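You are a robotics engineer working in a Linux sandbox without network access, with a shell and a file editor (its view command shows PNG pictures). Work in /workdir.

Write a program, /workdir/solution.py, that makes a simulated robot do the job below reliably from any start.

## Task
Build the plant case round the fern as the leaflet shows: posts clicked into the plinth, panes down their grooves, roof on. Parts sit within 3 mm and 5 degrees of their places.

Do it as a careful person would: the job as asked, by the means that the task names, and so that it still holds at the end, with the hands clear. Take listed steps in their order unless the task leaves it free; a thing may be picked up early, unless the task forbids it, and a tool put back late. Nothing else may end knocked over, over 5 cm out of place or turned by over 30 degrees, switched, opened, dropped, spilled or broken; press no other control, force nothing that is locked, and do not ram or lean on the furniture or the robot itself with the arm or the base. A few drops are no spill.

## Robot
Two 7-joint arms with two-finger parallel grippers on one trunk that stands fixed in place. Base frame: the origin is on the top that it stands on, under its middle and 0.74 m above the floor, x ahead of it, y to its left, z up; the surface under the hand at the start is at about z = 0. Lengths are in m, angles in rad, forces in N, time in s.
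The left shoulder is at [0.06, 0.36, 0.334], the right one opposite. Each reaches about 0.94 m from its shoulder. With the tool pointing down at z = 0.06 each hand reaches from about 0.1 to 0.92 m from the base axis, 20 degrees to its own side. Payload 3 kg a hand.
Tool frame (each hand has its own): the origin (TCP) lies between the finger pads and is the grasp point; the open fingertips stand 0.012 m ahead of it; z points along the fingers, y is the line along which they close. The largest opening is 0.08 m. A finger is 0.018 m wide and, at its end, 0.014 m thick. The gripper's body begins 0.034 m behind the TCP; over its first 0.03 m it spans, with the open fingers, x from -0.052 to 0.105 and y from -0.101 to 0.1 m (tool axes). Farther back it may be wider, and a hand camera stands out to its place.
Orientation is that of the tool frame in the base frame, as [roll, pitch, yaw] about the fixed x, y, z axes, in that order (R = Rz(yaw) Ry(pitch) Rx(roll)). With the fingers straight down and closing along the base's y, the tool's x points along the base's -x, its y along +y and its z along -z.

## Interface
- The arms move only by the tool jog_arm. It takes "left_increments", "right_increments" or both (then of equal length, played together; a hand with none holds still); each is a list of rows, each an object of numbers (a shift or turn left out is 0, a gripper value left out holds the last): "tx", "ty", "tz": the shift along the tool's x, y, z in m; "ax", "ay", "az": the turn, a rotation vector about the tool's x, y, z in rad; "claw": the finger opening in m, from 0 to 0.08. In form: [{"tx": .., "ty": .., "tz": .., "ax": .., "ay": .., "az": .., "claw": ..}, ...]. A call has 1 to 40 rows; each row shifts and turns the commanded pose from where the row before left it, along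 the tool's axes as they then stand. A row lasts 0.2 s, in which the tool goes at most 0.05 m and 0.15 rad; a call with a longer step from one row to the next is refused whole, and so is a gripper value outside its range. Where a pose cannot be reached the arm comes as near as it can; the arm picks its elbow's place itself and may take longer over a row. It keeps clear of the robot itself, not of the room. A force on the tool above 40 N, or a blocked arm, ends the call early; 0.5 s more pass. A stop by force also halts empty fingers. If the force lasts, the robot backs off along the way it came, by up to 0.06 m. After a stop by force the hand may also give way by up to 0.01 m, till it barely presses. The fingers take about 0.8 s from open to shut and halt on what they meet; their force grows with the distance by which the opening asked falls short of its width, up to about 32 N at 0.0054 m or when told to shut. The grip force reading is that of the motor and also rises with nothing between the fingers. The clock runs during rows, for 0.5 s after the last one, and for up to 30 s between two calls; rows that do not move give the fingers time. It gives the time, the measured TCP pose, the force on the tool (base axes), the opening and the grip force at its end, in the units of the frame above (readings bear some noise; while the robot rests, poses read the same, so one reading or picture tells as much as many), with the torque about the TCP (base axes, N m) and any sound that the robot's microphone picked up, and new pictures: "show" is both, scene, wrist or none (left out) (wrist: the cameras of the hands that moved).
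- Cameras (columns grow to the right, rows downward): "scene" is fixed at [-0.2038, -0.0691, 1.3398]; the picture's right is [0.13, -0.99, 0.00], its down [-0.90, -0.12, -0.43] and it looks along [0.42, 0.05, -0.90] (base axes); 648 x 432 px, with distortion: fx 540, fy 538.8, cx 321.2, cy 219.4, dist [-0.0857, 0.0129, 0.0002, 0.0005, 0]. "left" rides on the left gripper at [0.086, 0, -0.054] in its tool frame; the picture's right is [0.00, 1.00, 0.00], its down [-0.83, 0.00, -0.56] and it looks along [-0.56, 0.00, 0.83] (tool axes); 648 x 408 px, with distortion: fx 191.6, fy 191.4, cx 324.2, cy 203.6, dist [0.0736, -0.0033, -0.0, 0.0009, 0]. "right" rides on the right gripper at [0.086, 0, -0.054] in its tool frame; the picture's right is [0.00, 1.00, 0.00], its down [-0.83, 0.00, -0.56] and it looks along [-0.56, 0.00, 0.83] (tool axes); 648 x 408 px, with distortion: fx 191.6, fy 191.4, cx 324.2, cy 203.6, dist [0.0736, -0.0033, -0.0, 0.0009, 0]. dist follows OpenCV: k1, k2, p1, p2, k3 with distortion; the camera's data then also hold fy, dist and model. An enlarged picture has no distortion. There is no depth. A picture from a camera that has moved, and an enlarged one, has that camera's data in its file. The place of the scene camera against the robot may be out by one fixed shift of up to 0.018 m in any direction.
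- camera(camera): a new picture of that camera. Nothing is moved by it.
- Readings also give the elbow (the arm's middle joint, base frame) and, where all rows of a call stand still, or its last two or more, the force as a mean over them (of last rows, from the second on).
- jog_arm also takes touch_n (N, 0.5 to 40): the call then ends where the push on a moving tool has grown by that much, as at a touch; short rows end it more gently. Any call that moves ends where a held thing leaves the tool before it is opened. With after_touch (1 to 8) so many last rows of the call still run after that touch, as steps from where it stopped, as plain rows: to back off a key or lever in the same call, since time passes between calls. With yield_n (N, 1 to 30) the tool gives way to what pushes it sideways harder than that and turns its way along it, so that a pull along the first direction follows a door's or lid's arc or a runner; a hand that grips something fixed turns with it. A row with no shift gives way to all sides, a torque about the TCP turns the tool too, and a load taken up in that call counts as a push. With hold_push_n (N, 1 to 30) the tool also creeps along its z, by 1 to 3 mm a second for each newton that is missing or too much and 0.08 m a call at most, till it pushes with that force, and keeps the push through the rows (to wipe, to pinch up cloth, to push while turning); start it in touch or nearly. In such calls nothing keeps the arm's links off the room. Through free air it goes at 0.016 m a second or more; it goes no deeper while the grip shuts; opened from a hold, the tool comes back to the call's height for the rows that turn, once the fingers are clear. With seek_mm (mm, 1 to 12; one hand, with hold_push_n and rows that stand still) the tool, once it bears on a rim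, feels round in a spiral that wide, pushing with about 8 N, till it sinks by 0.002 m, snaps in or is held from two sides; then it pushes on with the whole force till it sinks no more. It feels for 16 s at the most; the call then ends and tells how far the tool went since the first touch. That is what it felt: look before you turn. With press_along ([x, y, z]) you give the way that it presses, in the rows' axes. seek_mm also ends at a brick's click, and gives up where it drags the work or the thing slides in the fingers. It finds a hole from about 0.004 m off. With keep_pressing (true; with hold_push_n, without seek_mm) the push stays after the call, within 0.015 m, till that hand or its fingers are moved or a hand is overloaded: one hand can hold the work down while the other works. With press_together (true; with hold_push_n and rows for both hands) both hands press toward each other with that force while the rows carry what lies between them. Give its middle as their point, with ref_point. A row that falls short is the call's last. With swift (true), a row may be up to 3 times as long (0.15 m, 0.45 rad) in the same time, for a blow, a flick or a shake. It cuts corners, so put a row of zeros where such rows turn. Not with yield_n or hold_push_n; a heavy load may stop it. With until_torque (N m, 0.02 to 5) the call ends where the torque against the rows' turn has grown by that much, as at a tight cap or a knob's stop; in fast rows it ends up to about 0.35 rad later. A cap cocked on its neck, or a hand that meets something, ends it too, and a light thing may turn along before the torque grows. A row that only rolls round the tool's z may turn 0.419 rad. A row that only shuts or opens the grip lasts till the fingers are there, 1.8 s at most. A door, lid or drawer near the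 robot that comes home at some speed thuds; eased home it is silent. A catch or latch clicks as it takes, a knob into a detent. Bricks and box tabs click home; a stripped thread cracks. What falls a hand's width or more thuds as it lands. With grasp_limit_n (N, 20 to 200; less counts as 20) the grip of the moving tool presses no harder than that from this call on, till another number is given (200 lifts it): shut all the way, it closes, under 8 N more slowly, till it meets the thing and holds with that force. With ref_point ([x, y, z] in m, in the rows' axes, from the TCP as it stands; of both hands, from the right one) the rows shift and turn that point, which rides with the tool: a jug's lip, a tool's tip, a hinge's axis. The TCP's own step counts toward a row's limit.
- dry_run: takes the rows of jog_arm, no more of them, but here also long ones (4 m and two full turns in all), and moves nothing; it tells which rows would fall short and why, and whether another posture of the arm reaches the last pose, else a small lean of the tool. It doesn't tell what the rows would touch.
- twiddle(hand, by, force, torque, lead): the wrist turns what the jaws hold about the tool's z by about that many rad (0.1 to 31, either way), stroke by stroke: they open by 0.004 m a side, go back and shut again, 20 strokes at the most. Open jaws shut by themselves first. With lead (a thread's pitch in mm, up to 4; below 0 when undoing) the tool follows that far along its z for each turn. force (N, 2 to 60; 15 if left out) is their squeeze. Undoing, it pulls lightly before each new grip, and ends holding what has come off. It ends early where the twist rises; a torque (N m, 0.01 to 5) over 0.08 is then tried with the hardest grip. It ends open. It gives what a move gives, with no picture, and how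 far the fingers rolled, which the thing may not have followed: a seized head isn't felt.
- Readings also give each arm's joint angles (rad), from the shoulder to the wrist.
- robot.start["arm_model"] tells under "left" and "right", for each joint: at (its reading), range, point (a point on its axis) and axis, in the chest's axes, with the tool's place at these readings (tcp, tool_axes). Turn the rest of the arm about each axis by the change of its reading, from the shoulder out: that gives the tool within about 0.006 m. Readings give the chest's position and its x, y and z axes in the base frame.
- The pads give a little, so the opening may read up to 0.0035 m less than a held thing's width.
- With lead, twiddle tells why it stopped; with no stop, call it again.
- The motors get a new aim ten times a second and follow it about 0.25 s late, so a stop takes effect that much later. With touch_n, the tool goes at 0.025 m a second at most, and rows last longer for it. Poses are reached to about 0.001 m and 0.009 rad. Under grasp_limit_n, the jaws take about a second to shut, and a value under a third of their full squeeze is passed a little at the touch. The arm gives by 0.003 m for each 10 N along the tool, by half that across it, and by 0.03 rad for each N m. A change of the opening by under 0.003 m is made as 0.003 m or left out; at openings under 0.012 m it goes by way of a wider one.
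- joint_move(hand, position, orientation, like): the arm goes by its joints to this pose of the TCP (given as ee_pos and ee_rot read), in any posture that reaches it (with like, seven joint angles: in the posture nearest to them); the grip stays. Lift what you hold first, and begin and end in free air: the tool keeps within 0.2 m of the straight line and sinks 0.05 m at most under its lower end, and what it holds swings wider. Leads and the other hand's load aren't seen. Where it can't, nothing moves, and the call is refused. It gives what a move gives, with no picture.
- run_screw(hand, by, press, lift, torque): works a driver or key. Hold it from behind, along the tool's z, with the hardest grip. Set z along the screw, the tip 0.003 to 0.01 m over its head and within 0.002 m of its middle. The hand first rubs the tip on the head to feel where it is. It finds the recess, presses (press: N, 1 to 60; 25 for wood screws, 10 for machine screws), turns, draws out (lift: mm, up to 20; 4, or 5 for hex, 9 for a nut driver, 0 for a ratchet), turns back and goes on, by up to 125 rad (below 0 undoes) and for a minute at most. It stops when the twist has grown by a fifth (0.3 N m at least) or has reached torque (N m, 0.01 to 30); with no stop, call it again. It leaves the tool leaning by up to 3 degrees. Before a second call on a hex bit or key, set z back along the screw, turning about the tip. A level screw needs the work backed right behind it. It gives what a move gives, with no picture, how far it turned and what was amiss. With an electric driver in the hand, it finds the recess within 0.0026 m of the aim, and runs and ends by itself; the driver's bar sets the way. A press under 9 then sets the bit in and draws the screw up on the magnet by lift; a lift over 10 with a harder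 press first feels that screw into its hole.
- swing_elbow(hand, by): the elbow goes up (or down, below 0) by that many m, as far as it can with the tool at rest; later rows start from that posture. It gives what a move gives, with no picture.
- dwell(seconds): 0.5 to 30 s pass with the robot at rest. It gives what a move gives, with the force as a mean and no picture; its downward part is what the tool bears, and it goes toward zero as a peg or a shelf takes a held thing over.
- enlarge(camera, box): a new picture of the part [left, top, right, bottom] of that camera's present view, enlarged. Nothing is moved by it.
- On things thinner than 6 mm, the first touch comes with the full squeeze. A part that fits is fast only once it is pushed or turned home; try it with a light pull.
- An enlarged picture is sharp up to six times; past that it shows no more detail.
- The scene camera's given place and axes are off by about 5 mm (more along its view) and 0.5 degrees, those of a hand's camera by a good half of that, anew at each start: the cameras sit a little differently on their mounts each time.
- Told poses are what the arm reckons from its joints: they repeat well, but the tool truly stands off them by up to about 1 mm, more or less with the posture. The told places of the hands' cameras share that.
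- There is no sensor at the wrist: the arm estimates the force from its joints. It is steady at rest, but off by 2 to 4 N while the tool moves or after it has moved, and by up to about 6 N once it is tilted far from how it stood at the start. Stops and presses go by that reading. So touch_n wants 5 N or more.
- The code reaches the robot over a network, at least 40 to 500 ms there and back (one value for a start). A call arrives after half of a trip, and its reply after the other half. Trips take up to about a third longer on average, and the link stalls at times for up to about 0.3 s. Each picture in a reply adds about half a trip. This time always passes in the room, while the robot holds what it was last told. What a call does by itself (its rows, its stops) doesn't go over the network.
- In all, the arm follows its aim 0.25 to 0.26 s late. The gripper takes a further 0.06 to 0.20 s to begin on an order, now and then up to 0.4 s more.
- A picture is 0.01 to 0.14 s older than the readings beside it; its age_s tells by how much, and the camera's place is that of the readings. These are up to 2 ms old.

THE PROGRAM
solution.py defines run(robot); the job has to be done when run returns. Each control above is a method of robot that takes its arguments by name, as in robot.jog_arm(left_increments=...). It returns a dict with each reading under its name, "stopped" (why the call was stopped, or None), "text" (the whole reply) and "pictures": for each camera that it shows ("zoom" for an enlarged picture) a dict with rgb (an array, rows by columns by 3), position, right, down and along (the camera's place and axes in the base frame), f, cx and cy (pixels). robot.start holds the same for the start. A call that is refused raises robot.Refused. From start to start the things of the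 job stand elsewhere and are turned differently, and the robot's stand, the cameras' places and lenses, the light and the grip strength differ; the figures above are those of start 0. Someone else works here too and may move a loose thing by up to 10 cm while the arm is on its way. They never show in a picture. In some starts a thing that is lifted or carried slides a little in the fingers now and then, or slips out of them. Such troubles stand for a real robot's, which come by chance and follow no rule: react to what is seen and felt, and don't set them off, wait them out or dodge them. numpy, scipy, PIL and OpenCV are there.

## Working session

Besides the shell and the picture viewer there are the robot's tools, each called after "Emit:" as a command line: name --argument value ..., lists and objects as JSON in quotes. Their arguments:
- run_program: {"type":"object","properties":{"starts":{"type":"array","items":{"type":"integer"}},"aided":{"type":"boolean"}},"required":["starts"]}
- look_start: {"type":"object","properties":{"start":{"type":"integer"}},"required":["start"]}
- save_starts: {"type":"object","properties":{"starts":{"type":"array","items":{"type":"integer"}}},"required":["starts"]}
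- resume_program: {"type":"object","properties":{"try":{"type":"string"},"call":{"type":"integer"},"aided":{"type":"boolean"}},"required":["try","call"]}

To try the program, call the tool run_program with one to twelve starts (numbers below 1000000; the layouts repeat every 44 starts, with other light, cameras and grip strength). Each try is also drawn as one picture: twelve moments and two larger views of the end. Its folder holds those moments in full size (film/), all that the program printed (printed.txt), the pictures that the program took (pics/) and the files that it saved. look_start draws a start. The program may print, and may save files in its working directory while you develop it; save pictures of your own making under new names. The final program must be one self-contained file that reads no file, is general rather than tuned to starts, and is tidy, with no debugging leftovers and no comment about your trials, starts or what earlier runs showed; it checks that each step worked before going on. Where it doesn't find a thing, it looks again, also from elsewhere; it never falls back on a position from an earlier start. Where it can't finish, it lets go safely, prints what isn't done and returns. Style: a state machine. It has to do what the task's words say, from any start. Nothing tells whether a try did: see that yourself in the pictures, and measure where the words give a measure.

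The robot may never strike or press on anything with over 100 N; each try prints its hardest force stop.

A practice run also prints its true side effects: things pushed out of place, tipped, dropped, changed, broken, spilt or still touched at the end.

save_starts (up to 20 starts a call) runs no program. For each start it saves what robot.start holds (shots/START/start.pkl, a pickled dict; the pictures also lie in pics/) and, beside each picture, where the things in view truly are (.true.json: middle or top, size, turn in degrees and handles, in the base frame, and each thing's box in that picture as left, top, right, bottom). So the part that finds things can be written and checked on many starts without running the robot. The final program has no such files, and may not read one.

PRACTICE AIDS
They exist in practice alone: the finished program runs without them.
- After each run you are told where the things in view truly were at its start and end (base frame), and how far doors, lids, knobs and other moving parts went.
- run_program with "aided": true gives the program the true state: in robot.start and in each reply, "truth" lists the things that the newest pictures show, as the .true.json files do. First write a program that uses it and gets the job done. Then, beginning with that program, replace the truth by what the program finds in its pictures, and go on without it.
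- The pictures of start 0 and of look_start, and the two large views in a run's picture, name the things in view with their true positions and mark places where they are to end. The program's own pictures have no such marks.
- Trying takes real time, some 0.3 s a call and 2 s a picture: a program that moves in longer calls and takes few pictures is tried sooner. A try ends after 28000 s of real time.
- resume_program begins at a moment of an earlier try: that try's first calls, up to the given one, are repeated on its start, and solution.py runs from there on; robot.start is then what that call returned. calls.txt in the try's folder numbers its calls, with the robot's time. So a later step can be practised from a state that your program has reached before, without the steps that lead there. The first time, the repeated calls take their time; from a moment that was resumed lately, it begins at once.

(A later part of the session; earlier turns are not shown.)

```bash
cd /workdir && cat dev/m4_job.py
```

```text
# ---------------------------------------------------------------- the job

STATIONS = [((0.34, 0.33, 0.34), 22), ((0.46, 0.25, 0.36), 38), ((0.33, 0.06, 0.34), 15)]     # left hand: place, tilt
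UNKNOWN = [block(frame([0.36, 0, 0]), (0.2, 0.55), 0.24)]
HOVER = 0.004           # a part is lined up this far over its seat's mouth
TIGHT = -0.004          # the least room for a short move; the balls round the hand are a little generous
FEELS = [(0, 0), (0, 0), (1, 0), (-1, 0), (0, 1), (0, -1), (2, 0), (-2, 0), (1, 1), (-1, -1), (1, -1), (-1, 1)]     # mm
MOST_TROUBLES = 6


def leaflet_blocks(x, y, half):
    """Steps that cover the leaflet, which leans back from its foot at x."""
    return [block(frame([x + 0.1 + LEAFLET_SLOPE * low, y, 0]), (0.11, half), low + 0.045) for low in np.arange(0, 0.26, 0.045)]


class Job:
    """The state machine: each state is a method that returns the next one."""

    def __init__(self, robot):
        self.robot, self.reply = robot, robot.start
        self.arms = [Arm(self, hand) for hand in ("left", "right")]
        self.eyes = {arm: View(robot.start["pictures"][arm.hand], arm) for arm in self.arms}
        self.room = leaflet_blocks(0.49, 0, 0.3)
        self.plinth = None
        self.loose, self.built, self.racks, self.calibrated = [], [], [], []
        self.arm = self.part = self.grip = None
        self.seating = True
        self.troubles = self.misses = 0
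        self.heard = []
        self.random = np.random.default_rng(0)

    def run(self):
        state = self.begin
        while state:
            try:
                state = state()
            except (Trouble, self.robot.Refused) as trouble:
                print("%s: %s" % (state.__name__, trouble))
                self.troubles += 1
                state = self.recover if self.troubles < MOST_TROUBLES else self.give_up

    # ------------------------------------------------------------ helpers

    def call(self, name, **arguments):
        reply = getattr(self.robot, name)(**arguments)
        self.reply = {**self.reply, **reply}
        if reply.get("heard"):
            self.heard.append(reply["heard"])
        return reply

    def again(self, why, state):
        """Goes back to a state that needs no new look round, unless that has been done too often."""
        if self.troubles + 1 >= MOST_TROUBLES:
            raise Trouble(why)
        print(why)
        self.troubles += 1
        return state

    def other(self, arm):
        return self.arms[arm is self.arms[0]]

    def open_seats(self, kind):
        return [seat for seat in kind.seats if not any(part.seat is seat for part in self.built)]

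    def room_built(self, margin=0.0):
        return [one for part in self.built for one in room_taken(part.kind, self.plinth.pose @ part.seat, margin)]

    def obstacles(self, without=None):
        if self.plinth is None:
            return self.room + UNKNOWN
        blocks = self.room + self.racks + [block(self.plinth.pose, PLINTH_HALF, PLINTH_TOP)] + self.room_built()
        return blocks + [one for part in self.loose if part is not without for one in room_taken(part.kind, part.pose)]

    def go(self, arm, posture, blocks):
        """One arm works at a time; the other waits high up."""
        idle = self.other(arm)
        if np.abs(idle.posture - PARKED).max() > 0.15:
            idle.travel(PARKED, blocks)
        arm.travel(posture, blocks)

    def look(self, arm, points=None):
        """A new picture from the hand's camera, enlarged to show the points."""
        if points is not None:
            eye = self.eyes[arm]
            pixels = eye.pixels(carry(inverse(arm.pose @ inverse(eye.tool) @ eye.camera), points))
            low, high = np.clip(pixels.min(0), 0, eye.size), np.clip(pixels.max(0), 0, eye.size)
            share = max(1 / 6, ((high - low + 16) / eye.size).max())
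            if share < 0.85:
                corner = np.clip((low + high - share * eye.size) / 2, 0, (1 - share) * eye.size)
                box = np.r_[corner, corner + share * eye.size].astype(int).tolist()
                return View(self.call("enlarge", camera=arm.hand, box=box)["pictures"]["zoom"], arm)
        return View(self.call("camera", camera=arm.hand)["pictures"][arm.hand], arm)

    def case(self, spread, pose=None):
        """The plinth with what is built on it, as one body that stands level."""
        shape = plinth_shape()
        for part in self.built:
            shape.add(part.shape, part.seat, edges=part.kind is POST)
        pose = self.plinth.pose if pose is None else pose
        return Body(shape, upright(pose[:3, 3], yaw_of(pose)), doubt(spread, 0.0005, 0.15, spread * 500))

    def case_corners(self):
        top = POST_HEIGHT if len(self.built) > 1 else PLINTH_TOP
        return carry(self.plinth.pose, [(*np.multiply(PLINTH_HALF, corner), z) for corner in CORNERS for z in (0, top)])

    def holds(self):
        if self.part is None or not self.part.held:
            return False
        return max(0.4 * self.grip.width, self.grip.width - 0.008) < self.arm.opening < self.grip.width + 0.007

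    # ------------------------------------------------------------ looking round

    def begin(self):
        for arm in self.arms:
            arm.move(frame([0.43, arm.pose[1, 3], 0.38], arm.aim[:3, :3]), 0.04)
        return self.survey

    def survey(self):
        """Looks over the bench from several places, and finds the plinth and the parts that are still to go in."""
        views, blocks = [], self.room + UNKNOWN
        for arm in self.arms:
            if arm is self.arm and self.holds():
                continue
            for (x, y, z), tilt in STATIONS:
                elsewhere = self.random.uniform(-1, 1, 3) * [0.04, 0.06, 0.01] * bool(self.troubles)
                place = [x, y if arm.hand == "left" else -y, z] + elsewhere
                ways = [[hand_down(place, yaw * DEG, tilt * DEG)] for yaw in (0, -20, 20)]
                self.go(arm, arm.choose(ways, blocks, np.array([0, 1, 1]))[1], blocks)
                views.append(self.look(arm))
        survey = Survey(views)
        if self.plinth is None:
            self.find_room(survey)
        self.find_case(survey)
        if self.holds():
            return self.carry_over
        if len(self.calibrated) < len(self.arms):
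            self.find_parts(survey)
            for arm in self.arms[::-1]:
                if arm not in self.calibrated:
                    self.calibrate(arm)
            survey = Survey(views)
        self.find_parts(survey)
        return self.approach

    def find_room(self, survey):
        nearby = [block(frame(), (0.44, 1), 1)] + [block(frame([0, y, 0]), (1, 0.4), 1) for y in (-0.6, 0.6)]
        score, pose = survey.find(LEAFLET_MARKS, [frame()], taken=nearby)[0]
        self.room = leaflet_blocks(*pose[:2, 3], LEAFLET_HALF + 0.08) if score > 0.6 else leaflet_blocks(0.49, 0, 0.3)
        roof = survey.find(ROOF.marks, ROOF.rests)[0][1]
        self.room.append(block(frame([0.65, max(0.55, roof[1, 3] + 0.23), 0]), (0.05, 0.07), 0.6, radius=0.085))    # the plant's corner

    def find_case(self, survey):
        """Finds the plinth by its own marks and those of what stands on it."""
        standing = [part for part in self.built if part.kind in (FERN, POST)]
        marks = np.vstack([PLINTH_MARKS] + [np.c_[carry(part.seat, part.kind.marks[:, :3]), part.kind.marks[:, 3:] * [1, 0.3]]
                                            for part in standing])
        if self.plinth is None:
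            poses = [survey.find(marks, turned(frame(), 180, 3))[0][1]]
        else:
            rests = [upright((0, 0, 0), yaw_of(self.plinth.pose) + twist * DEG) for twist in range(-60, 61, 3)]
            poses = [self.plinth.pose, survey.find(marks, rests)[0][1]]
        cases = [self.case(0.003, pose) for pose in poses]
        for case in cases:
            Fit(survey.nearest_views(case.pose[:3, 3]), [case]).run()
            TRACE('case', case, survey.score(marks, case.pose))
        case = max(cases, key=lambda case: case.support)
        if case.support < 0.15:
            raise Trouble("the plinth is not to be seen")
        self.plinth = Body(plinth_shape(), upright(case.pose[:3, 3] * [1, 1, 0], yaw_of(case.pose)))

    def missing(self, kind):
        return len(self.open_seats(kind)) - sum(part.kind is kind for part in self.loose)

    def find_parts(self, survey):
        """Colours tell where a part may be, and its edges whether it is there. Fallen parts are sought last."""
        self.built = [part for part in self.built
                      if part.kind is not FERN or survey.score(FERN.marks, self.plinth.pose @ part.seat) > 0.15]
        self.loose, taken = [], self.room_built(0.004) + self.room[:1]
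        for fallen, kinds in product((False, True), ([ROOF], [POST], PANES, [FERN])):
            ranked = []
            for kind in filter(self.missing, kinds):
                count = self.missing(kind) + 2 * len(kinds)
                for score, pose in survey.find(kind.marks, kind.falls if fallen else kind.rests, count, taken):
                    if score > 0.4:
                        part = Part(kind, pose)
                        part.locate(survey.nearest_views(part.middle), part.guesses(), scales=(0.8,))
                        TRACE('found', score, part)
                        ranked.append((score * part.support, part))
            for merit, part in sorted(ranked, key=lambda pair: -pair[0]):
                overlap = (block_distance(carry(part.pose, part.kind.balls), taken) < 0.004).mean()
                if self.missing(part.kind) and merit > part.kind.least_merit and (part.kind is ROOF or overlap < 0.1):
                    self.loose.append(part)
                    taken = taken + room_taken(part.kind, part.pose, 0.004)
        if not self.built:
            self.racks = [block(part.pose, *RACKS[part.kind]) for part in self.loose if part.kind in RACKS]

    def calibrate(self, arm):
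        """Rolls the hand over the plinth: the three views tell how the camera truly sits on it."""
        above = self.plinth.pose[:3, 3] + UP * 0.15
        ways = [[hand_down(above, (middle + roll) * DEG) for roll in (110, 0, -110)] for middle in range(-60, 61, 30)]
        self.go(arm, arm.choose(ways, self.obstacles())[1], self.obstacles())
        views = [self.look(arm, self.case_corners())]
        for _ in range(2):
            arm.move(arm.aim @ upright((0, 0, 0), -110 * DEG))
            views.append(self.look(arm, self.case_corners()))
        for spread in (0.005, 0.002):
            case = self.case(spread)
            arm.mount = arm.mount @ Fit(views, [case], mount_doubt=MOUNT_UNKNOWN * spread / 0.005).run().mount_change
            self.plinth.pose = case.pose
        TRACE('calibrated', arm.hand, case, arm.mount)
        if case.support < 0.3:
            arm.mount = np.eye(4)
            raise Trouble("the plinth is not where it was seen")
        self.calibrated.append(arm)

    # ------------------------------------------------------------ taking a part

    def asides(self, kind):
        """Where a part may be laid for a new grip: the fern on the plinth, a post on a free piece of the bench."""
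        if kind is FERN:
            return [self.plinth.pose @ upright((0.062 * a, -0.048 * b, PLINTH_TOP + 0.0275), b * 90 * DEG) @ frame(rotation=LYING)
                    for a, b in CORNERS]
        poses = [upright((x, y, BOARD + 0.009), yaw * DEG) @ frame([-0.075, 0, 0], LYING)
                 for x, y, yaw in product(np.arange(0.18, 0.43, 0.04), np.arange(-0.4, 0.41, 0.04), range(0, 360, 90))]
        room = np.array([block_distance(carry(pose, kind.balls), self.obstacles(self.part) + CAMERA_MAST
                                        + [arm.chain.column for arm in self.arms]).min() for pose in poses])
        free = np.flatnonzero(room >= min(0.04, np.sort(room)[-24]))
        return [poses[k] for k in self.random.permutation(free)[:24]]

    def plan(self, kind, parts, grips, targets, rise):
        """The cheapest arm, part, grip and way with which one of the parts gets to one of the targets."""
        for tries in (16, 64):
            least, best = np.inf, None
            for grip, arm in product(grips, self.arms):
                if grip.cost < least and any(hand_fits(part.pose @ upright((0, 0, 0), yaw * DEG) @ grip.open_pose, kind.opening, self.obstacles(part))
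                                             for part in parts for yaw in range(0, 360, kind.period)):
                    way = best_way(arm, kind, grip.pose, targets, self.obstacles(parts[0]), rise, near=HOME, tries=tries)
                    cost = grip.cost + way.cost
                    for part in parts:
                        if cost < least:
                            way = best_way(arm, kind, grip.open_pose, [part.pose], self.obstacles(part), tries=tries)
                            if cost + way.cost < least:
                                least, best = cost + way.cost, (arm, part, grip, way)
            if best:
                TRACE('plan', kind.name, best[0].hand, least, best[2].pose)
                return best
        return None

    def plan_seating(self, kind, parts):
        return self.plan(kind, parts, kind.grips, [self.plinth.pose @ seat for seat in self.open_seats(kind)], kind.rise)

    def approach(self):
        """Brings the hand up to the next part; one that lies, or is astray on the plinth, comes first."""
        kind = next((kind for kind in KINDS if self.open_seats(kind)), None)
        if kind is None:
            return self.finish
        parts = [part for part in self.loose if part.kind is kind]
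        parts = [part for part in parts if part.lies or np.linalg.norm((part.pose - self.plinth.pose)[:2, 3]) < 0.125] or parts
        if not parts:
            raise Trouble("no %s is to be seen" % kind.name)
        plan = self.plan_seating(kind, parts)
        self.seating = plan is not None
        if plan is None and kind.spare_grips:
            plan = self.plan(kind, parts, kind.spare_grips, self.asides(kind), LIFT)
        if plan is None:
            raise Trouble("no arm can take the %s" % kind.name)
        self.arm, self.part, self.grip, way = plan
        self.part.pose = way.pose
        self.arm.grip(kind.opening)
        self.go(self.arm, way.posture, self.obstacles())
        return self.sight

    def sight(self):
        """Measures the part from close by, till the hand stands right before it."""
        arm, part, kind = self.arm, self.part, self.part.kind
        others = [other for other in self.loose if other is not part]
        aslant = self.look_aslant() if kind in PANES else []
        for attempt in range(4):
            views = aslant + [self.look(arm, carry(part.pose, kind.corners * [1.2, 1.2, 1]))]
            part.locate(views, [part.pose] if attempt else part.guesses(), others)
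            TRACE('sight', part)
            if part.support < 0.25:
                raise Trouble("the %s is not where it was seen" % kind.name)
            tool = part.pose @ self.grip.open_pose
            distance, angle = gap(arm.pose, standoff(tool))
            if angle > 45 * DEG or arm.room_along([standoff(tool), tool], self.obstacles(part)) < TIGHT:
                return self.again("the %s has to be taken in another way" % kind.name, self.approach)
            if not arm.move(standoff(tool), touch_n=10):
                raise Trouble("the hand met something before the %s" % kind.name)
            if distance < 0.006 and angle < 6 * DEG:
                break
        return self.take

    def look_aslant(self):
        """A view from beside a pane, which from above shows only its edge."""
        arm, start = self.arm, self.arm.aim
        goals = [start @ frame([0, side * 0.05, -0.02]) for side in (-1, 1)]
        rooms = [arm.room_along([goal], self.obstacles()) for goal in goals]
        if max(rooms) < 0:
            return []
        arm.move(goals[np.argmax(rooms)])
        view = self.look(arm, carry(self.part.pose, self.part.kind.corners * [1.2, 1.2, 1]))
        arm.move(start)
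        return [view]

    def take(self):
        """Closes the fingers on the part and lifts it, unless it stands in a seat already."""
        arm, part, kind = self.arm, self.part, self.part.kind
        tool = part.pose @ self.grip.open_pose
        if not any(arm.move(tool, 0.01, touch_n=8) for _ in range(2)):
            raise Trouble("the hand met something at the %s" % kind.name)
        if abs(arm.grip(0.0, self.grip.squeeze) - self.grip.width) > min(0.003, 0.6 * self.grip.width):
            raise Trouble("the fingers did not close on the %s" % kind.name)
        self.loose.remove(part)
        part.origin, part.pose, part.held, self.misses = part.pose, inverse(self.grip.pose), True, 0
        arm.load = np.c_[carry(part.pose, kind.balls), np.full(len(kind.balls), BALL)]
        for part.seat in self.open_seats(kind):
            if kind is POST and gap(self.over_seat(0), part.origin)[0] < 0.005:
                return self.click
        if not arm.lift(LIFT, 0.0125) or not self.holds():
            raise Trouble("the %s did not come up" % kind.name)
        return self.carry_over

    def way_down(self, pose):
        return best_way(self.arm, self.part.kind, inverse(self.part.pose), [pose], self.obstacles(), LIFT, tries=48)

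    def put_down(self, way):
        """Sets the held part down by touch, and lets go of it."""
        arm, part = self.arm, self.part
        if np.isinf(way.cost):
            raise Trouble("there is no place to put the %s down" % part.kind.name)
        self.go(arm, way.posture, self.obstacles())
        arm.lift(0.02 - LIFT, 0.005, touch_n=10)
        arm.lift((way.pose - arm.pose @ part.pose)[2, 3] - 0.012, 0.004, touch_n=5)
        self.let_go()
        self.loose.append(part)

    def lay_aside(self):
        """Lays the part down in such a way that it can be taken anew with a better grip."""
        kind = self.part.kind
        ways = {Part(kind, pose): self.way_down(pose) for pose in self.asides(kind)}
        places = sorted((place for place in ways if np.isfinite(ways[place].cost)), key=lambda place: ways[place].cost)
        plan = places and self.plan_seating(kind, places)
        self.put_down(ways[plan[1]] if plan else Way(np.inf))
        return self.approach

    # ------------------------------------------------------------ seating a part

    def carry_over(self):
        """Carries the part to above a seat, and sees how it now sits in the hand. The far seats come first."""
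        if not self.seating:
            return self.lay_aside
        arm, part, kind, seats = self.arm, self.part, self.part.kind, self.open_seats(self.part.kind)
        poses = [self.plinth.pose @ seat for seat in seats]
        nearness = [-3 * np.linalg.norm(pose[:2, 3] - arm.chain.points[0, :2]) for pose in poses]
        way = best_way(arm, kind, inverse(part.pose), poses, self.obstacles(), kind.rise, nearness, tries=48)
        if np.isinf(way.cost):
            raise Trouble("the %s cannot be brought to a seat" % kind.name)
        part.seat = seats[way.index]
        self.go(arm, way.posture, self.obstacles())
        self.measure_both(0.003, closely=False)
        return self.line_up

    def measure_both(self, spread, closely=True):
        """Measures the case and the held part in the same pictures."""
        arm, part, kind = self.arm, self.part, self.part.kind
        if not self.holds():
            raise Trouble("the %s is no longer in the hand" % kind.name)
        views = [self.look(arm, np.vstack([self.case_corners(), carry(arm.pose @ part.pose, kind.corners)]))]
        if kind is not FERN:
            part.locate_in_hand(views[0], self.grip.pose)
        if closely and kind not in (FERN, ROOF):
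            ends = [(side * kind.size[0], 0, 0) for side in (-1, 1)]
            ends = np.array([carry(pose, ends) for pose in (self.over_seat(kind.depth), arm.pose @ part.pose)])
            near = ends[:, np.argmax(ends[0] @ arm.pose[:3, 0])]
            views.append(self.look(arm, np.vstack([near + 0.015 * way for way in np.vstack([np.eye(3), -np.eye(3)])])))
        for scale in (1, 0.4):
            case = self.case(spread * scale)
            part.doubt = HELD_DOUBT * scale * (0.01 if kind is FERN else 0.6)
            FIT(Fit(views, [case, part]).run())
            self.plinth.pose = case.pose
        arm.load[:, :3] = carry(part.pose, kind.balls)
        TRACE('both', case, part)
        if case.support < 0.3:
            raise Trouble("the case is not where it was seen")

    def over_seat(self, height):
        """The pose of the held part at this height over its seat."""
        seat = shifted(self.plinth.pose @ self.part.seat, UP * height)
        return nearest_turn(self.part.kind, seat, self.arm.pose @ self.part.pose)

    def height(self):
        """How far the held part is from sitting home."""
        return (self.arm.pose @ self.part.pose - self.over_seat(0))[2, 3]

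    def vantage(self):
        """The pose near the seat's mouth in which the held part is measured against it."""
        back, above = self.part.kind.vantage
        return shifted(self.over_seat(self.part.kind.depth + above), -back * unit(self.arm.pose[:3, 0] * [1, 1, 0]))

    def line_up(self):
        """Brings the part near its seat's mouth, by sight."""
        arm, part = self.arm, self.part
        for _ in range(4):
            if arm.room_along([self.vantage() @ inverse(part.pose)], self.obstacles(), NO_LOAD) < TIGHT:
                raise Trouble("there is no room to line the %s up" % part.kind.name)
            arm.steer(part.pose, self.vantage())
            self.measure_both(0.001)
            distance, angle = gap(arm.pose @ part.pose, self.vantage())
            if distance < 0.003 and angle < 1.2 * DEG:
                break
        return self.enter

    def enter(self):
        """Feels whether the part goes into its seat's mouth; after a miss it is tried a little to one side."""
        arm, part, kind = self.arm, self.part, self.part.kind
        ahead = unit(arm.pose[:3, 0] * [1, 1, 0])
        aside = 0.001 * np.array(FEELS[self.misses % len(FEELS)]) @ [ahead, np.cross(UP, ahead)]
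        target = shifted(self.over_seat(kind.depth + HOVER), aside)
        arm.steer(part.pose, target)
        arm.settle(part.pose, target)
        TRACE('hover', part, (arm.pose @ part.pose - target)[:3, 3] * 1000)
        self.heard.clear()
        arm.lift(max(kind.depth - 0.01, -0.004) - self.height(), 0.002, touch_n=6)
        TRACE('entered', kind.depth - self.height())
        if kind in PANES and self.holds():
            part.locate_in_hand(self.look(arm, carry(arm.pose @ part.pose, kind.corners)), self.grip.pose)
            TRACE('in mouth', part)
            if gap(arm.pose @ part.pose, self.over_seat(0))[1] > 2.5 * DEG:
                return self.back_out
        return self.lower if self.height() < kind.depth - 0.0035 or not self.holds() else self.back_out

    def lower(self):
        """Lets the part down till it bears on its seat. Rubbing on the way may pass for a touch, so it pushes on."""
        arm, kind = self.arm, self.part.kind
        for _ in range(4):
            if self.height() > 0.008 and self.holds():
                arm.lift(0.005 - self.height(), 0.005, touch_n=12)
        for _ in range(2):
            if self.height() > 0.002 and self.holds():
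                arm.lift(-min(self.height(), 0.01) - 0.004, 0.002, touch_n=7)
        TRACE('lowered', self.height())
        if not self.holds() or (kind in PANES and self.height() < 0.03):
            return self.release
        if self.height() > min(kind.depth / 2, 0.006):
            return self.back_out
        return self.click if kind is POST else self.release

    def back_out(self):
        """Draws the part out of the seat's mouth for a new try. The fern hides its own foot, so it is soon let go and looked at."""
        kind = self.part.kind
        self.misses += 1
        if kind is FERN and self.misses > 2:
            return self.release
        self.arm.lift(kind.depth + kind.vantage[1] + 0.003 - self.height(), 0.01)
        if self.misses % 6 == 0:
            raise Trouble("the %s does not go in" % kind.name)
        return self.line_up

    def click(self):
        """Presses the post till it snaps in; if nothing is heard, a light pull tells whether it is fast."""
        for force in (18, 26, 32):
            self.arm.lift(-0.016, 0.002, touch_n=force)
            if "snap" in " ".join(self.heard):
                return self.release
        self.arm.lift(0.002)
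        return self.back_out if self.arm.lift(0.008, 0.001, touch_n=6) else self.release

    def let_go(self):
        arm, part = self.arm, self.part
        part.pose, part.held, arm.load = arm.pose @ part.pose, False, NO_LOAD
        arm.grip(part.kind.opening)
        arm.move(standoff(arm.aim), 0.02)

    def release(self):
        self.let_go()
        return self.check

    def check(self):
        """Looks whether the part sits in its seat."""
        arm, part, kind = self.arm, self.part, self.part.kind
        part.pose = nearest_turn(kind, self.plinth.pose @ part.seat, part.pose)
        views = [self.look(arm, np.vstack([self.case_corners(), carry(part.pose, kind.corners)])),
                 self.look(arm, carry(part.pose, kind.corners))]
        for scale in (1, 0.4):
            case = self.case(0.002 * scale)
            part.doubt = scale * doubt(0.001, 0.002, 1 if kind in (FERN, ROOF) else 0.4, 0 if kind is FERN else 0.7)
            FIT(Fit(views, [case, part]).run())
            self.plinth.pose = case.pose
        seat = nearest_turn(kind, case.pose @ part.seat, part.pose)
        distance, angle = gap(part.pose, seat)
        TRACE('check', case, part, inverse(seat) @ part.pose)
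        self.part = None
        if part.support < 0.3:
            raise Trouble("the %s is not to be seen in its seat" % kind.name)
        if kind is POST or (distance < 0.003 and angle < 2.5 * DEG):
            self.built.append(part)
            return self.approach
        self.loose.append(part)
        return self.again("the %s does not sit well" % kind.name, self.approach)

    # ------------------------------------------------------------ trouble and the end

    def get_clear(self):
        """Opens an empty hand, and draws the hand up as far as there is room."""
        arm, part = self.arm, self.part
        if not self.holds():
            self.part, arm.load = None, NO_LOAD
            arm.grip(max(arm.opening, part.kind.opening if part else 0))
        heights = [height for height in (0.34 - arm.pose[2, 3], 0.1, 0.05) if 0 < height <= 0.34 - arm.pose[2, 3]]
        room = min(0.0, arm.room_along([arm.pose], self.obstacles(part), NO_LOAD)) + TIGHT
        for height in heights:
            if arm.room_along([shifted(arm.pose, UP * height)], self.obstacles(part), NO_LOAD) > room:
                arm.lift(height, 0.02)
                break

    def recover(self):
        if self.arm:
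            self.get_clear()
        return self.survey

    def give_up(self):
        """Puts a held part back where it was taken from, and draws the hands away."""
        print("not done:", ", ".join(kind.name for kind in KINDS for _ in self.open_seats(kind)))
        if self.arm:
            with suppress(Trouble, self.robot.Refused):
                self.get_clear()
                if self.holds():
                    self.put_down(self.way_down(self.part.origin))
            with suppress(Trouble, self.robot.Refused):
                if self.holds():
                    self.arm.lift(-self.arm.pose[2, 3], 0.01, touch_n=8)
                    self.let_go()
                self.arm.travel(PARKED, self.obstacles())

    def finish(self):
        self.arm.travel(PARKED, self.obstacles())
        print("the case is built")


def run(robot):
    Job(robot).run()
```

```bash
cd /workdir && cat dev/m3_parts.py && cat dev/m2b_find.py && cat dev/rec.py
```

```text
# ---------------------------------------------------------------- the parts

@dataclass(eq=False)
class Grip:
    pose: np.ndarray    # of the tool, in the part's frame
    width: float        # of what the fingers hold
    cost: float = 0.0
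    squeeze: float = 200
    skew: float = 0.0   # the hand comes turned by this much, and the closing fingers turn the part

    @property
    def open_pose(self):
        return self.pose @ upright((0, 0, 0), self.skew * DEG)


@dataclass(eq=False)
class Kind:
    """A kind of part. Its frame has the origin under its middle and z along its height."""
    name: str
    shape: Shape
    tiers: list         # boxes that cover it, the widest first: half length, half width, height
    period: int         # degrees about z after which it is the same again
    marks: np.ndarray
    rests: list         # the ways in which it may stand
    least_merit: float  # of its colours' score times its edges' support, seen from afar
    grips: list
    opening: float      # of the fingers round it
    seats: list         # in the plinth's frame
    depth: float        # how far it sinks into a seat
    rise: float         # how far over a seat it is brought at first
    vantage: tuple = (0.0, 0.006)       # how far back from a seat's mouth, and how far over it, both are seen well
    falls: list = ()            # the ways in which it may lie after a fall
    spare_grips: list = ()      # grips with which it can only be laid aside

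    @property
    def size(self):
        return np.max(self.tiers, 0)

    @property
    def corners(self):
        x, y, z = self.size
        return np.array(list(product((-x, x), (-y, y), (0, z))))

    @property
    def balls(self):
        """Middles of balls of BALL radius that fill it."""
        halves = np.maximum(self.size * [1, 1, 0.5] - 0.01, 0)
        spans = [np.linspace(-half, half, 1 + int(np.ceil(half / 0.014))) for half in halves]
        return np.array(list(product(*spans))) + UP * self.size[2] / 2


BALL = 0.016
LYING = turn(EY * 90 * DEG)
FERN = Kind(
    "fern", fern_shape(), [(0.0275, 0.0275, 0.051), (0.0245, 0.0245, 0.101)], 15, FERN_MARKS,
    rests=[frame(UP * 0.004), frame(UP * PLINTH_TOP)] + turned(frame(UP * 0.028, LYING), 360, 15), least_merit=0.09,
    grips=[Grip(hand_down(UP * 0.042, 0, tilt * DEG), 0.0542, cost, 20) for tilt, cost in ((65, 0.0), (61, 1.5), (72, 2.0))]
    + [Grip(hand_down(UP * height, 0, tilt * DEG), 0.049, 12, 20) for height, tilt in ((0.076, 0), (0.081, 22))],
    opening=0.074, seats=[frame(UP * PLINTH_TOP)], depth=0.0076, rise=0.05,
    spare_grips=[Grip(hand_down(UP * height, 0, tilt * DEG) @ upright((0, 0, 0), roll), width, cost)
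                 for height, tilt, width, cost in ((0.042, 100, 0.0542, 0), (0.02, 100, 0.0495, 1), (0.02, 128, 0.0495, 1))
                 for roll in (0, np.pi)])


def lying_grip(height, tilt, cost, skew=0.0, spare=0.002):
    """A grip on a lying post that keeps the fingertips off the bench."""
    back = 0.012 * abs(np.sin(tilt * DEG)) + 0.009 * abs(np.cos(tilt * DEG)) - 0.009 + spare
    return Grip(hand_down([np.sign(tilt) * back, 0, height], 0, tilt * DEG), 0.018, cost, skew=skew)


POST = Kind(
    "post", post_shape(), [(0.009, 0.009, POST_HEIGHT)], 90, POST_MARKS, rests=[frame(UP * 0.01)], least_merit=0.2,
    grips=[Grip(hand_down(UP * height, 0, tilt * DEG), 0.018, cost) for height, tilt, cost in (
        (0.126, 0, 0), (0.126, 20, 0), (0.126, 40, 0.5), (0.135, 25, 2), (0.135, 45, 2.5))]
    + [lying_grip(0.126, -45, 8), lying_grip(0.11, -52, 9)],
    opening=0.04, seats=[frame([*SOCKET * corner, PLINTH_TOP - PEG_HEIGHT]) for corner in CORNERS], depth=PEG_HEIGHT, rise=0.17,
    falls=[rest for height in (0.012, 0.025) for rest in turned(frame([-0.08, 0, height], LYING), 180, 4)],
    spare_grips=[lying_grip(height, tilt, 30 * abs(height - 0.08) + abs(skew) / 8 + 300 * spare, skew, spare)
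                 for spare, skew, height, tilt in product((0.002, 0.008), (0, -28, 28), (0.08, 0.125, 0.028), (-90, 90))])
LONG_PANE, SHORT_PANE = (Kind(
    name, pane_shape(half), [(half, 0.004, PANE_HEIGHT)], 180, pane_marks(half),
    rests=turned(frame(UP * BOARD), 180, 5), least_merit=0.15,
    grips=[Grip(hand_down([0.0545 - half, 0, 0.107]), 0.004)],      # under the rail, where the camera sees the pane's end
    opening=0.024, seats=[upright((side * x, side * y, PLINTH_TOP), yaw) for side in (1, -1)],
    depth=POST_HEIGHT - PEG_HEIGHT, rise=0.18, vantage=(0.009, 0.015))
    for name, half, x, y, yaw in (("long pane", 0.0745, 0, SOCKET[1], 0), ("short pane", 0.0545, SOCKET[0], 0, 90 * DEG)))
ROOF = Kind(
    "roof", roof_shape(), [(0.094 - 0.0125 * k, 0.074 - 0.014 * k, 0.018 + 0.008 * k) for k in range(5)] + [(0.012, 0.012, 0.076)],
    180, ROOF_MARKS,
    rests=turned(frame(UP * BOARD), 180, 4), least_merit=0.15,
    grips=[Grip(hand_down(UP * 0.065, 90 * DEG), 0.022)],       # the camera then sees past its long side
    opening=0.05, seats=[frame(UP * POST_HEIGHT)], depth=0.007, rise=0.052, vantage=(0.035, 0.015),
    falls=turned(frame(UP * 0.154), 180, 4))
PANES = (LONG_PANE, SHORT_PANE)
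RACKS = {POST: ((0.03, 0.03), 0.027), **dict.fromkeys(PANES, ((0.042, 0.015), 0.037))}      # half sizes, height
KINDS = [FERN, POST, LONG_PANE, SHORT_PANE, ROOF]       # in the leaflet's order


def room_taken(kind, pose, margin=0.0):
    """Upright blocks that cover a part."""
    level = upright(pose[:3, 3] * [1, 1, 0], np.arctan2(*pose[1::-1, np.argmin(np.abs(pose[2, ::2])) * 2]))
    blocks = []
    for x, y, z in kind.tiers:
        corners = carry(inverse(level) @ pose, list(product((-x, x), (-y, y), (0, z))))
        low, high = corners.min(0), corners.max(0)
        blocks.append(block(level @ frame((low + high) / 2), (high - low)[:2] / 2, high[2], radius=margin))
    return blocks


def doubt(across, up, lean, spin):
    return np.array([across, across, up, lean * DEG, lean * DEG, spin * DEG])


def nearest_turn(kind, pose, like):
    """Of the poses in which the part looks as it does at this one, the one that is nearest to another."""
    twist = yaw_of(inverse(pose) @ like)
    return pose @ upright((0, 0, 0), twist if kind is FERN else twist - wrap(twist, kind.period * DEG))


def standoff(tool):
    """From where the hand comes to a grip, and where it goes from it: from the side if it lies that flat."""
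    return tool @ frame(-EZ * 0.06) if lean_of(tool) < 125 * DEG else shifted(tool, UP * 0.07)


@dataclass
class Way:
    """How the hand gets to a part at a pose, and away with it; or back the other way."""
    cost: float
    index: int = 0              # which of the poses it serves
    pose: np.ndarray = None     # of the part, turned as the grip needs it
    posture: np.ndarray = None  # where the way begins


LIFT = 0.05     # a part is drawn up this far from where it was taken


def hand_fits(tool, opening, blocks):
    """Whether the hand has room at a pose, with its fingers closing about level and not pointing up."""
    balls = hand_balls(opening)
    return tool[2, 2] < 0.1 and abs(tool[2, 1]) < 0.55 and (block_distance(carry(tool, balls[:, :3]), blocks) > balls[:, 3]).all()


def best_way(arm, kind, grip, poses, blocks, rise=None, extra=None, **how):
    """The cheapest way for an arm to take a part from one of the poses or, from a rise above it, to put it there."""
    options = [(k, pose @ upright((0, 0, 0), yaw * DEG)) for k, pose in enumerate(poses) for yaw in range(0, 360, kind.period)]
    options = [(k, pose) for k, pose in options if hand_fits(pose @ grip, kind.opening, blocks)]
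    if not options:
        return Way(np.inf)
    ways = [[shifted(pose @ grip, UP * (rise or LIFT)), pose @ grip, standoff(pose @ grip)] for _, pose in options]
    costs, postures = arm.postures([way[::-1] for way in ways] if rise else ways, blocks, kind.opening, NO_LOAD, **how)
    costs += [10 * abs(way[1][2, 1]) + (extra[k] if extra else 0) for way, (k, _) in zip(ways, options)]
    best = np.argmin(costs)
    return Way(costs[best], *options[best], postures[best])


class Part(Body):
    def __init__(self, kind, pose):
        super().__init__(kind.shape, pose)
        self.kind, self.seat, self.origin = kind, None, pose

    @property
    def middle(self):
        return carry(self.pose, UP * self.kind.size[2] / 2)

    @property
    def lies(self):
        return lean_of(self.pose) > 30 * DEG

    def guesses(self):
        """The poses in which it would look much the same from afar."""
        if self.kind is not POST:
            return [self.pose]
        if self.lies:
            return [self.pose, self.pose @ frame(UP * (POST_HEIGHT + PEG_HEIGHT), turn(EY * np.pi))]
        return [self.pose @ upright((0, 0, 0), twist * DEG) for twist in (0, -30, 30)]

    def locate(self, views, guesses, others=(), scales=(1, 0.4)):
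        """Fits the loose part to the views, from the best of the guesses."""
        kind = self.kind
        if self.lies:
            spread = doubt(0.004, 0.004, 6, 5)
        elif kind in (FERN, ROOF):
            spread = doubt(0.004, 0.004, 1.5, 0 if kind is FERN else 5)
        else:
            spread = doubt(0.004, 0.0015, 0.7, 10 if kind is POST else 5)
        bodies = [Body(kind.shape, guess) for guess in guesses]
        for body, scale in product(bodies, scales):
            body.doubt = scale * spread
            FIT(Fit(views, [body], others).run())
        best = max(bodies, key=lambda body: body.support)
        self.pose, self.support = nearest_turn(kind, best.pose, self.pose), best.support

    def locate_in_hand(self, view, grip):
        """Fits the held part to a view. Between the pads it may have slid down or swung, but no more than that."""
        taken = inverse(grip)
        change = self.pose @ grip
        last = frame(change[:3, 3] * [1, 0, 1], turn(EY * turn_of(change[:3, :3])[1])) @ taken
        guesses = [last] + [frame(rotation=turn(EY * swing * DEG)) @ last for swing in (-8, 8)]
        guesses += [frame(rotation=last[:3, :3] @ grip[:3, :3]) @ taken @ frame(-UP * slide) for slide in np.arange(-1, 5) * 0.007]
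        bodies = [Body(self.shape, guess, HELD_DOUBT, held=True) for guess in guesses]
        for body in bodies:
            Fit([view], [body]).run()
        bodies[0].support += 0.02
        self.pose = max(bodies, key=lambda body: body.support).pose


HELD_DOUBT = np.array([0.002, 0.0004, 0.002, 0.7 * DEG, 3 * DEG, 0.7 * DEG])

# ---------------------------------------------------------------- finding things by their colours

GREEN, CLAY, LEAF, BRASS, WARM, DARK, PAPER, WEIGHT = range(8)
CELL = 0.003
CARVE = 0.1             # green counts by its harmonic mean, so one view that misses it carves it away
BENCH = np.array([[-0.12, -0.72], [0.78, 0.75]])


def ramp(value, low, high):
    return np.clip((value - low) / (high - low), 0, 1)


def colour_layers(view):
    """How much each pixel looks like each material, times what the pixel counts for."""
    level = np.log(cv2.GaussianBlur(view.rgb, (0, 0), 0.7) + 10)
    level -= np.median(level[::4, ::4].reshape(-1, 3), 0)
    red, blue, light = level[..., 0] - level[..., 1], level[..., 2] - level[..., 1], level[..., 1]
    grid = np.mgrid[2:view.size[0]:4, 2:view.size[1]:4].T
    rays = cv2.undistortPoints(((grid - view.centre) / view.focal).reshape(-1, 1, 2), np.eye(3), view.lens)[:, 0]
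    camera = inverse(view.tool) @ view.camera
    free = ~view.gripper.hides(camera[:3, 3], carry(camera, np.c_[rays, np.ones(len(rays))]))
    weight = cv2.resize(cv2.erode(free.reshape(grid.shape[:2]).astype(np.float32), None), tuple(view.size))
    layers = [ramp(-red - 0.65 * blue - 0.14 * np.minimum(light, 0), 0.07, 0.17) * ramp(blue, -0.45, -0.3),
              ramp(red, 0.22, 0.34) * ramp(blue, -0.6, -0.4),
              ramp(-red, 0.1, 0.25) * ramp(-blue, 0.2, 0.35),
              ramp(-blue, 0.3, 0.55) * ramp(red, -0.05, 0.05),
              ramp(red - blue, -0.08, 0.25),
              ramp(-light, 0.3, 1.0),
              ramp(light - cv2.GaussianBlur(light, (0, 0), 25), 0.0, 0.2) * ramp(red - blue, 0.25, 0.15),
              np.ones_like(red)]
    layers = np.dstack(layers).astype(np.float32)
    layers[..., GREEN] = 1 / (layers[..., GREEN] + CARVE)
    return layers * weight[..., None]


class Survey:
    """Several wide views, projected onto level sheets above the bench, on which things are sought by their marks."""

    def __init__(self, views):
        self.views, self.layers, self.sheets = views, [colour_layers(view) for view in views], {}
        self.grid = np.moveaxis(np.mgrid[BENCH[0, 0]:BENCH[1, 0]:CELL, BENCH[0, 1]:BENCH[1, 1]:CELL], 0, 2)

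    def sheet(self, level):
        if level not in self.sheets:
            points = np.dstack([self.grid, np.full(self.grid.shape[:2], level * 0.005)]).astype(np.float32)
            total = 0
            for view, layers in zip(self.views, self.layers):
                local = carry(inverse(view.camera).astype(np.float32), points)
                pixels = view.pixels(local)
                nearness = (0.3 / np.linalg.norm(local, axis=2, keepdims=True)) ** 2
                total = total + np.dstack([pick_pixels(half, pixels) for half in np.dsplit(layers, 2)]) * nearness
            sheet = np.moveaxis(total / (total[..., WEIGHT:] + 0.03), 2, 0).astype(np.float32, order="C")
            sheet[GREEN] = 1 / (sheet[GREEN] + (1 - sheet[WEIGHT]) * 2) - CARVE
            self.sheets[level] = sheet
        return self.sheets[level]

    def nearest_views(self, point):
        views = [view for view in self.views if view.covers(view.pixels(carry(inverse(view.camera), point)), 20)]
        return sorted(views, key=lambda view: np.linalg.norm(view.camera[:3, 3] - point))[:3]

    def score(self, marks, pose):
        """How well the marks show at one pose."""
        total = 0.0
        for point, (material, weight) in zip(carry(pose, marks[:, :3]), marks[:, 3:]):
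            i, j = np.clip(np.round((point[:2] - BENCH[0]) / CELL).astype(int), 0, np.array(self.grid.shape[:2]) - 1)
            total += weight * self.sheet(round(point[2] / 0.005))[int(material)][i, j]
        return total / np.maximum(marks[:, 4], 0).sum()

    def find(self, marks, rests, count=1, taken=()):
        """The best (score, pose) pairs for marks (x, y, z, material, weight) among the rests, anywhere on the bench."""
        border = 45
        rows, columns = np.array(self.grid.shape[:2]) - 2 * border
        best, which = np.full((rows, columns), -np.inf, np.float32), np.zeros((rows, columns), int)
        for k, rest in enumerate(rests):
            score = np.zeros((rows, columns), np.float32)
            for (x, y, z), (material, weight) in zip(carry(rest, marks[:, :3]), marks[:, 3:]):
                i, j = border + round(x / CELL), border + round(y / CELL)
                sheet = self.sheet(round(z / 0.005))[int(material)]
                score += np.float32(weight) * sheet[i:i + rows, j:j + columns]
            which[score > best] = k
            best = np.maximum(best, score)
        places = np.dstack([self.grid[border:-border, border:-border], np.zeros((rows, columns))])
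        if len(taken):
            best[block_distance(places + 0.001 * UP, taken) <= 0] = -np.inf
        found = []
        for _ in range(count if rests else 0):
            at = np.unravel_index(np.argmax(best), best.shape)
            found.append((best[at] / np.maximum(marks[:, 4], 0).sum(), shifted(rests[which[at]], places[at])))
            best[np.linalg.norm(places - places[at], axis=2) < 0.03] = -np.inf
        return found


def spots(material, weight, points):
    """Marks at these points that share one weight."""
    return np.array([(*point, material, weight / len(points)) for point in points])


def round_about(radius, z, count=8, x=0.0, y=0.0):
    return [(x + radius * np.cos(a), y + radius * np.sin(a), z) for a in np.arange(count) * 2 * np.pi / count]


def turned(rest, period, step):
    return [upright((0, 0, 0), yaw * DEG) @ rest for yaw in np.arange(0, period, step)]


PLINTH_MARKS = np.vstack([
    spots(WARM, 1, round_about(0.0273, 0.029, 12)),
    spots(WARM, -1, round_about(0.04, PLINTH_TOP) + [(0.06 * a, 0.045 * b, PLINTH_TOP) for a, b in CORNERS]),
    spots(DARK, 1, [(*SOCKET * corner, PLINTH_TOP) for corner in CORNERS]),
    spots(DARK, -1, [(*(SOCKET - back) * corner, PLINTH_TOP) for corner in CORNERS for back in 0.016 * np.eye(2)])])
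FERN_MARKS = np.vstack([
    spots(CLAY, 2, [point for z in (0.008, 0.022, 0.036) for point in round_about(0.016, z, 6)]),
    spots(CLAY, -1.5, round_about(0.04, 0.025) + [(0, 0, -0.02), (0, 0, 0.075)]),
    spots(LEAF, 1, [(0, 0, z) for z in (0.07, 0.08, 0.09)])])
POST_MARKS = np.vstack([
    spots(GREEN, 1, [(0, 0, z) for z in (0.03, 0.06, 0.09, 0.12)]),
    spots(GREEN, 1, round_about(0.006, 0.148, 4)),
    spots(GREEN, -1.5, round_about(0.021, 0.148) + round_about(0.021, 0.1, 4) + [(0, 0, 0.175)])])
ROOF_MARKS = np.vstack([
    spots(GREEN, 2, [(x, 0.067 * b, 0.011) for x in np.linspace(-0.085, 0.085, 5) for b in (-1, 1)]
          + [(0.087 * a, y, 0.011) for y in (-0.035, 0, 0.035) for a in (-1, 1)]),
    spots(GREEN, -2, [(x, y * b, 0.011) for x in (-0.05, 0, 0.05) for y in (0.045, 0.084) for b in (-1, 1)]
          + [(x * a, y, 0.011) for y in (-0.03, 0.03) for x in (0.062, 0.104) for a in (-1, 1)]),
    spots(BRASS, 1, round_about(0.004, 0.066, 4))])
LEAFLET_HALF, LEAFLET_SLOPE, LEAFLET_TOP = 0.21, 0.51, 0.265
LEAFLET_MARKS = np.vstack([
    spots(PAPER, 1, [(0.004, y, 0.008) for y in np.linspace(-0.13, 0.13, 9)]),
    spots(PAPER, -1, [(-0.012, y, 0.0) for y in np.linspace(-0.13, 0.13, 9)])])


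def pane_marks(half):
    rail = np.linspace(-half + 0.01, half - 0.01, 7)
    return np.vstack([
        spots(GREEN, 1, [(x, 0, 0.127) for x in rail]),
        spots(GREEN, 1, [(side * (half - 0.005), 0, z) for side in (-1, 1) for z in (0.04, 0.07, 0.1)]),
        spots(GREEN, -0.7, [(x, y, 0.131) for x in rail[1::2] for y in (-0.013, 0.013)]),
        spots(GREEN, -0.7, [(side * (half + 0.008), 0, z) for side in (-1, 1) for z in (0.1, 0.127)]),
        spots(GREEN, -0.3, [(x, 0, 0.07) for x in rail[2:5]])])

# ---- development only: records pictures and calls
import pickle, time, sys, warnings; warnings.simplefilter('ignore')
np.set_printoptions(precision=4,suppress=True,linewidth=200)
LOG=open('log.txt','w'); REC=[None]
def _pp(p): return '%s rot %s'%(np.round(p[:3,3]*1000,1),np.round(Rotation.from_matrix(p[:3,:3]).as_euler('xyz',degrees=True),2))
def _s(x):
    if isinstance(x,Body): return '<%s %s%s sup %.2f/%.0f>'%(x.kind.name if hasattr(x,'kind') else 'case','held ' if x.held else '',_pp(x.pose),x.support,x.seen)
    if isinstance(x,np.ndarray) and x.shape==(4,4): return _pp(x)
    if isinstance(x,(float,np.floating)): return '%.4f'%x
    return str(x)
NAMES={'fern':'potted button fern','post':'corner post','roof':'hipped roof','long pane':'long pane','short pane':'short pane','case':'slate plinth'}
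def TRACE(*a):
    print('  #',*[_s(x) for x in a],file=LOG,flush=True)
    r=REC[0]
    for x in a:
        if isinstance(x,Body) and r.last.get('truth'):
            k=getattr(x,'kind',None); P=r.job.arm.pose@x.pose if x.held else x.pose; c=carry(P,[0,0,k.size[2]/2 if k else .015])
            T=[t for t in r.last['truth'] if t['name']==NAMES[k.name if k else 'case']]
            if T:
                t=min(T,key=lambda t:np.linalg.norm(t['centre']-c))
                print('    truth',t['name'],t['centre'],'yaw',t['yaw'],'tilt',t['tilt'],'mine-true',np.round((c-t['centre'])*1000,1),'yaw %.1f tilt %.1f'%(yaw_of(P)/DEG,lean_of(P)/DEG),file=LOG,flush=True)
def FIT(f):
    r=REC[0]
    pickle.dump([(t.view.n,t.pixels,(lambda w,s:s*np.exp(-(w/t.sigma)**2/4))(*t.match(np.zeros(len(f.state)),3))) for t in f.last],open('f%03d.pkl'%r.n,'wb'))
    return f
_vi=View.__init__
def _vi2(s,*a): _vi(s,*a); s.n=REC[0].n
View.__init__=_vi2
class Recorder:
    def __init__(s,robot):
        s.robot=robot; s.start=robot.start; s.Refused=robot.Refused; s.last=dict(robot.start); s.n=0; s.job=None; REC[0]=s; s.seen={}
    def __getattr__(s,name):
        def call(**kw):
            f=sys._getframe(1); names=[]
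            while f: names.append(f.f_code.co_name); f=f.f_back
            label=names[names.index('run')-1]
            s.n+=1
            try: r=getattr(s.robot,name)(**kw)
            except s.Refused as e: print(s.n,label,name,'REFUSED',e,{k:np.round(v,2) for k,v in kw.items() if k in('position','like')},'from',np.round(s.last[kw['hand']+'_joint angles'],2) if 'hand' in kw else '',file=LOG,flush=True); s.n-=1; raise
            s.last={**s.last,**r}
            for cam,pic in (r.get('pictures') or {}).items():
                p=dict(pic); p['rgb']=cv2.imencode('.png',pic['rgb'][:,:,::-1])[1]; hand=kw.get('camera',cam); j=s.job
                state=dict(plinth=j.plinth and j.plinth.pose,part=j.part and (j.part.kind.name,j.part.pose,j.part.held),built=[(b.kind.name,b.seat) for b in j.built],loose=[(b.kind.name,b.pose) for b in j.loose])
                pickle.dump(dict(pic=p,hand=hand,label=label,state=state,mount=next((a.mount for a in j.arms if a.hand==hand),np.eye(4)),rep={k:v for k,v in s.last.items() if k not in('pictures','arm_model','text')}),open('v%03d.pkl'%s.n,'wb'))
            h=kw.get('hand') or ('left' if 'left_increments' in kw else 'right' if 'right_increments' in kw else None)
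            how={k:v for k,v in kw.items() if k in('touch_n','box','camera')}
            if h:
                A=[a for a in s.job.arms if a.hand==h][0]; E=(np.array(r[h+'_ee_pos'])-(kw['position'] if 'position' in kw else A.aim[:3,3]))*1000
                how['e']=' '.join('%.1f'%e for e in E)
            if h: print(s.n,label,name[:3],h,'t',r['t'],r[h+'_ee_pos'],r[h+'_ee_rot'],'F',r[h+'_contact_force'],'o',r[h+'_opening'],how or '',(r['stopped'] or '').split(';')[0][:130],'HEARD '+r['heard'] if r.get('heard') else '',file=LOG,flush=True)
            else: print(s.n,label,name,how,'HEARD '+r['heard'] if r.get('heard') else '',file=LOG,flush=True)
            return r
        return call
_print=print
def print(*a,**k):
    _print(*a,**k)
    if 'file' not in k: _print('!!',*a,file=LOG,flush=True)
RESUME=None; FIRST='approach'
def snapshot(j):
    ix=lambda L,x:[k for k,y in enumerate(L) if y is x][0]
    pickle.dump(dict(start=j.robot.start,plinth=j.plinth.pose,room=j.room,racks=j.racks,loose=[(ix(KINDS,p.kind),p.pose) for p in j.loose],built=[(ix(KINDS,p.kind),ix(p.kind.seats,p.seat),p.pose) for p in j.built],
        arms=[(a.mount,a.aim) for a in j.arms],n=j.robot.n,arm=j.arm and ix(j.arms,j.arm),last={k:v for k,v in j.robot.last.items() if k!='pictures'}) | dict(start=None),open('s%03d.pkl'%j.robot.n,'wb'))
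_ap=Job.approach
def approach(j): snapshot(j); return _ap(j)
Job.approach=approach
def run(robot):
    r=Recorder(robot)
    if RESUME:
        S=pickle.load(open('/workdir/runs/%s/s%03d.pkl'%RESUME,'rb')); r.start=pickle.load(open('/workdir/runs/%s/start.pkl'%RESUME[0],'rb')); r.last={**S['last'],**r.last}; r.n=S['n']
    pickle.dump(r.start,open('start.pkl','wb'))
    j=Job(r); r.job=j
    if RESUME:
        j.reply={**j.reply,**r.last}; j.plinth=Body(plinth_shape(),S['plinth']); j.room=S['room']; j.racks=S.get('racks') or [block(p,*RACKS[KINDS[k]]) for k,p in pickle.load(open('/workdir/runs/%s/s031.pkl'%RESUME[0],'rb'))['loose'] if KINDS[k] in RACKS]; j.loose=[Part(KINDS[k],p) for k,p in S['loose']]; j.calibrated=list(j.arms)
        for k,s,p in S['built']: b=Part(KINDS[k],p); b.seat=KINDS[k].seats[s]; j.built.append(b)
        for a,(m,aim) in zip(j.arms,S['arms']): a.mount,a.aim=m,aim
        j.arm=None if S['arm'] is None else j.arms[S['arm']]; j.begin=getattr(j,FIRST)
    j.run(); print('t',r.last['t'],'calls',r.n,'cpu %.0f'%time.process_time())
```

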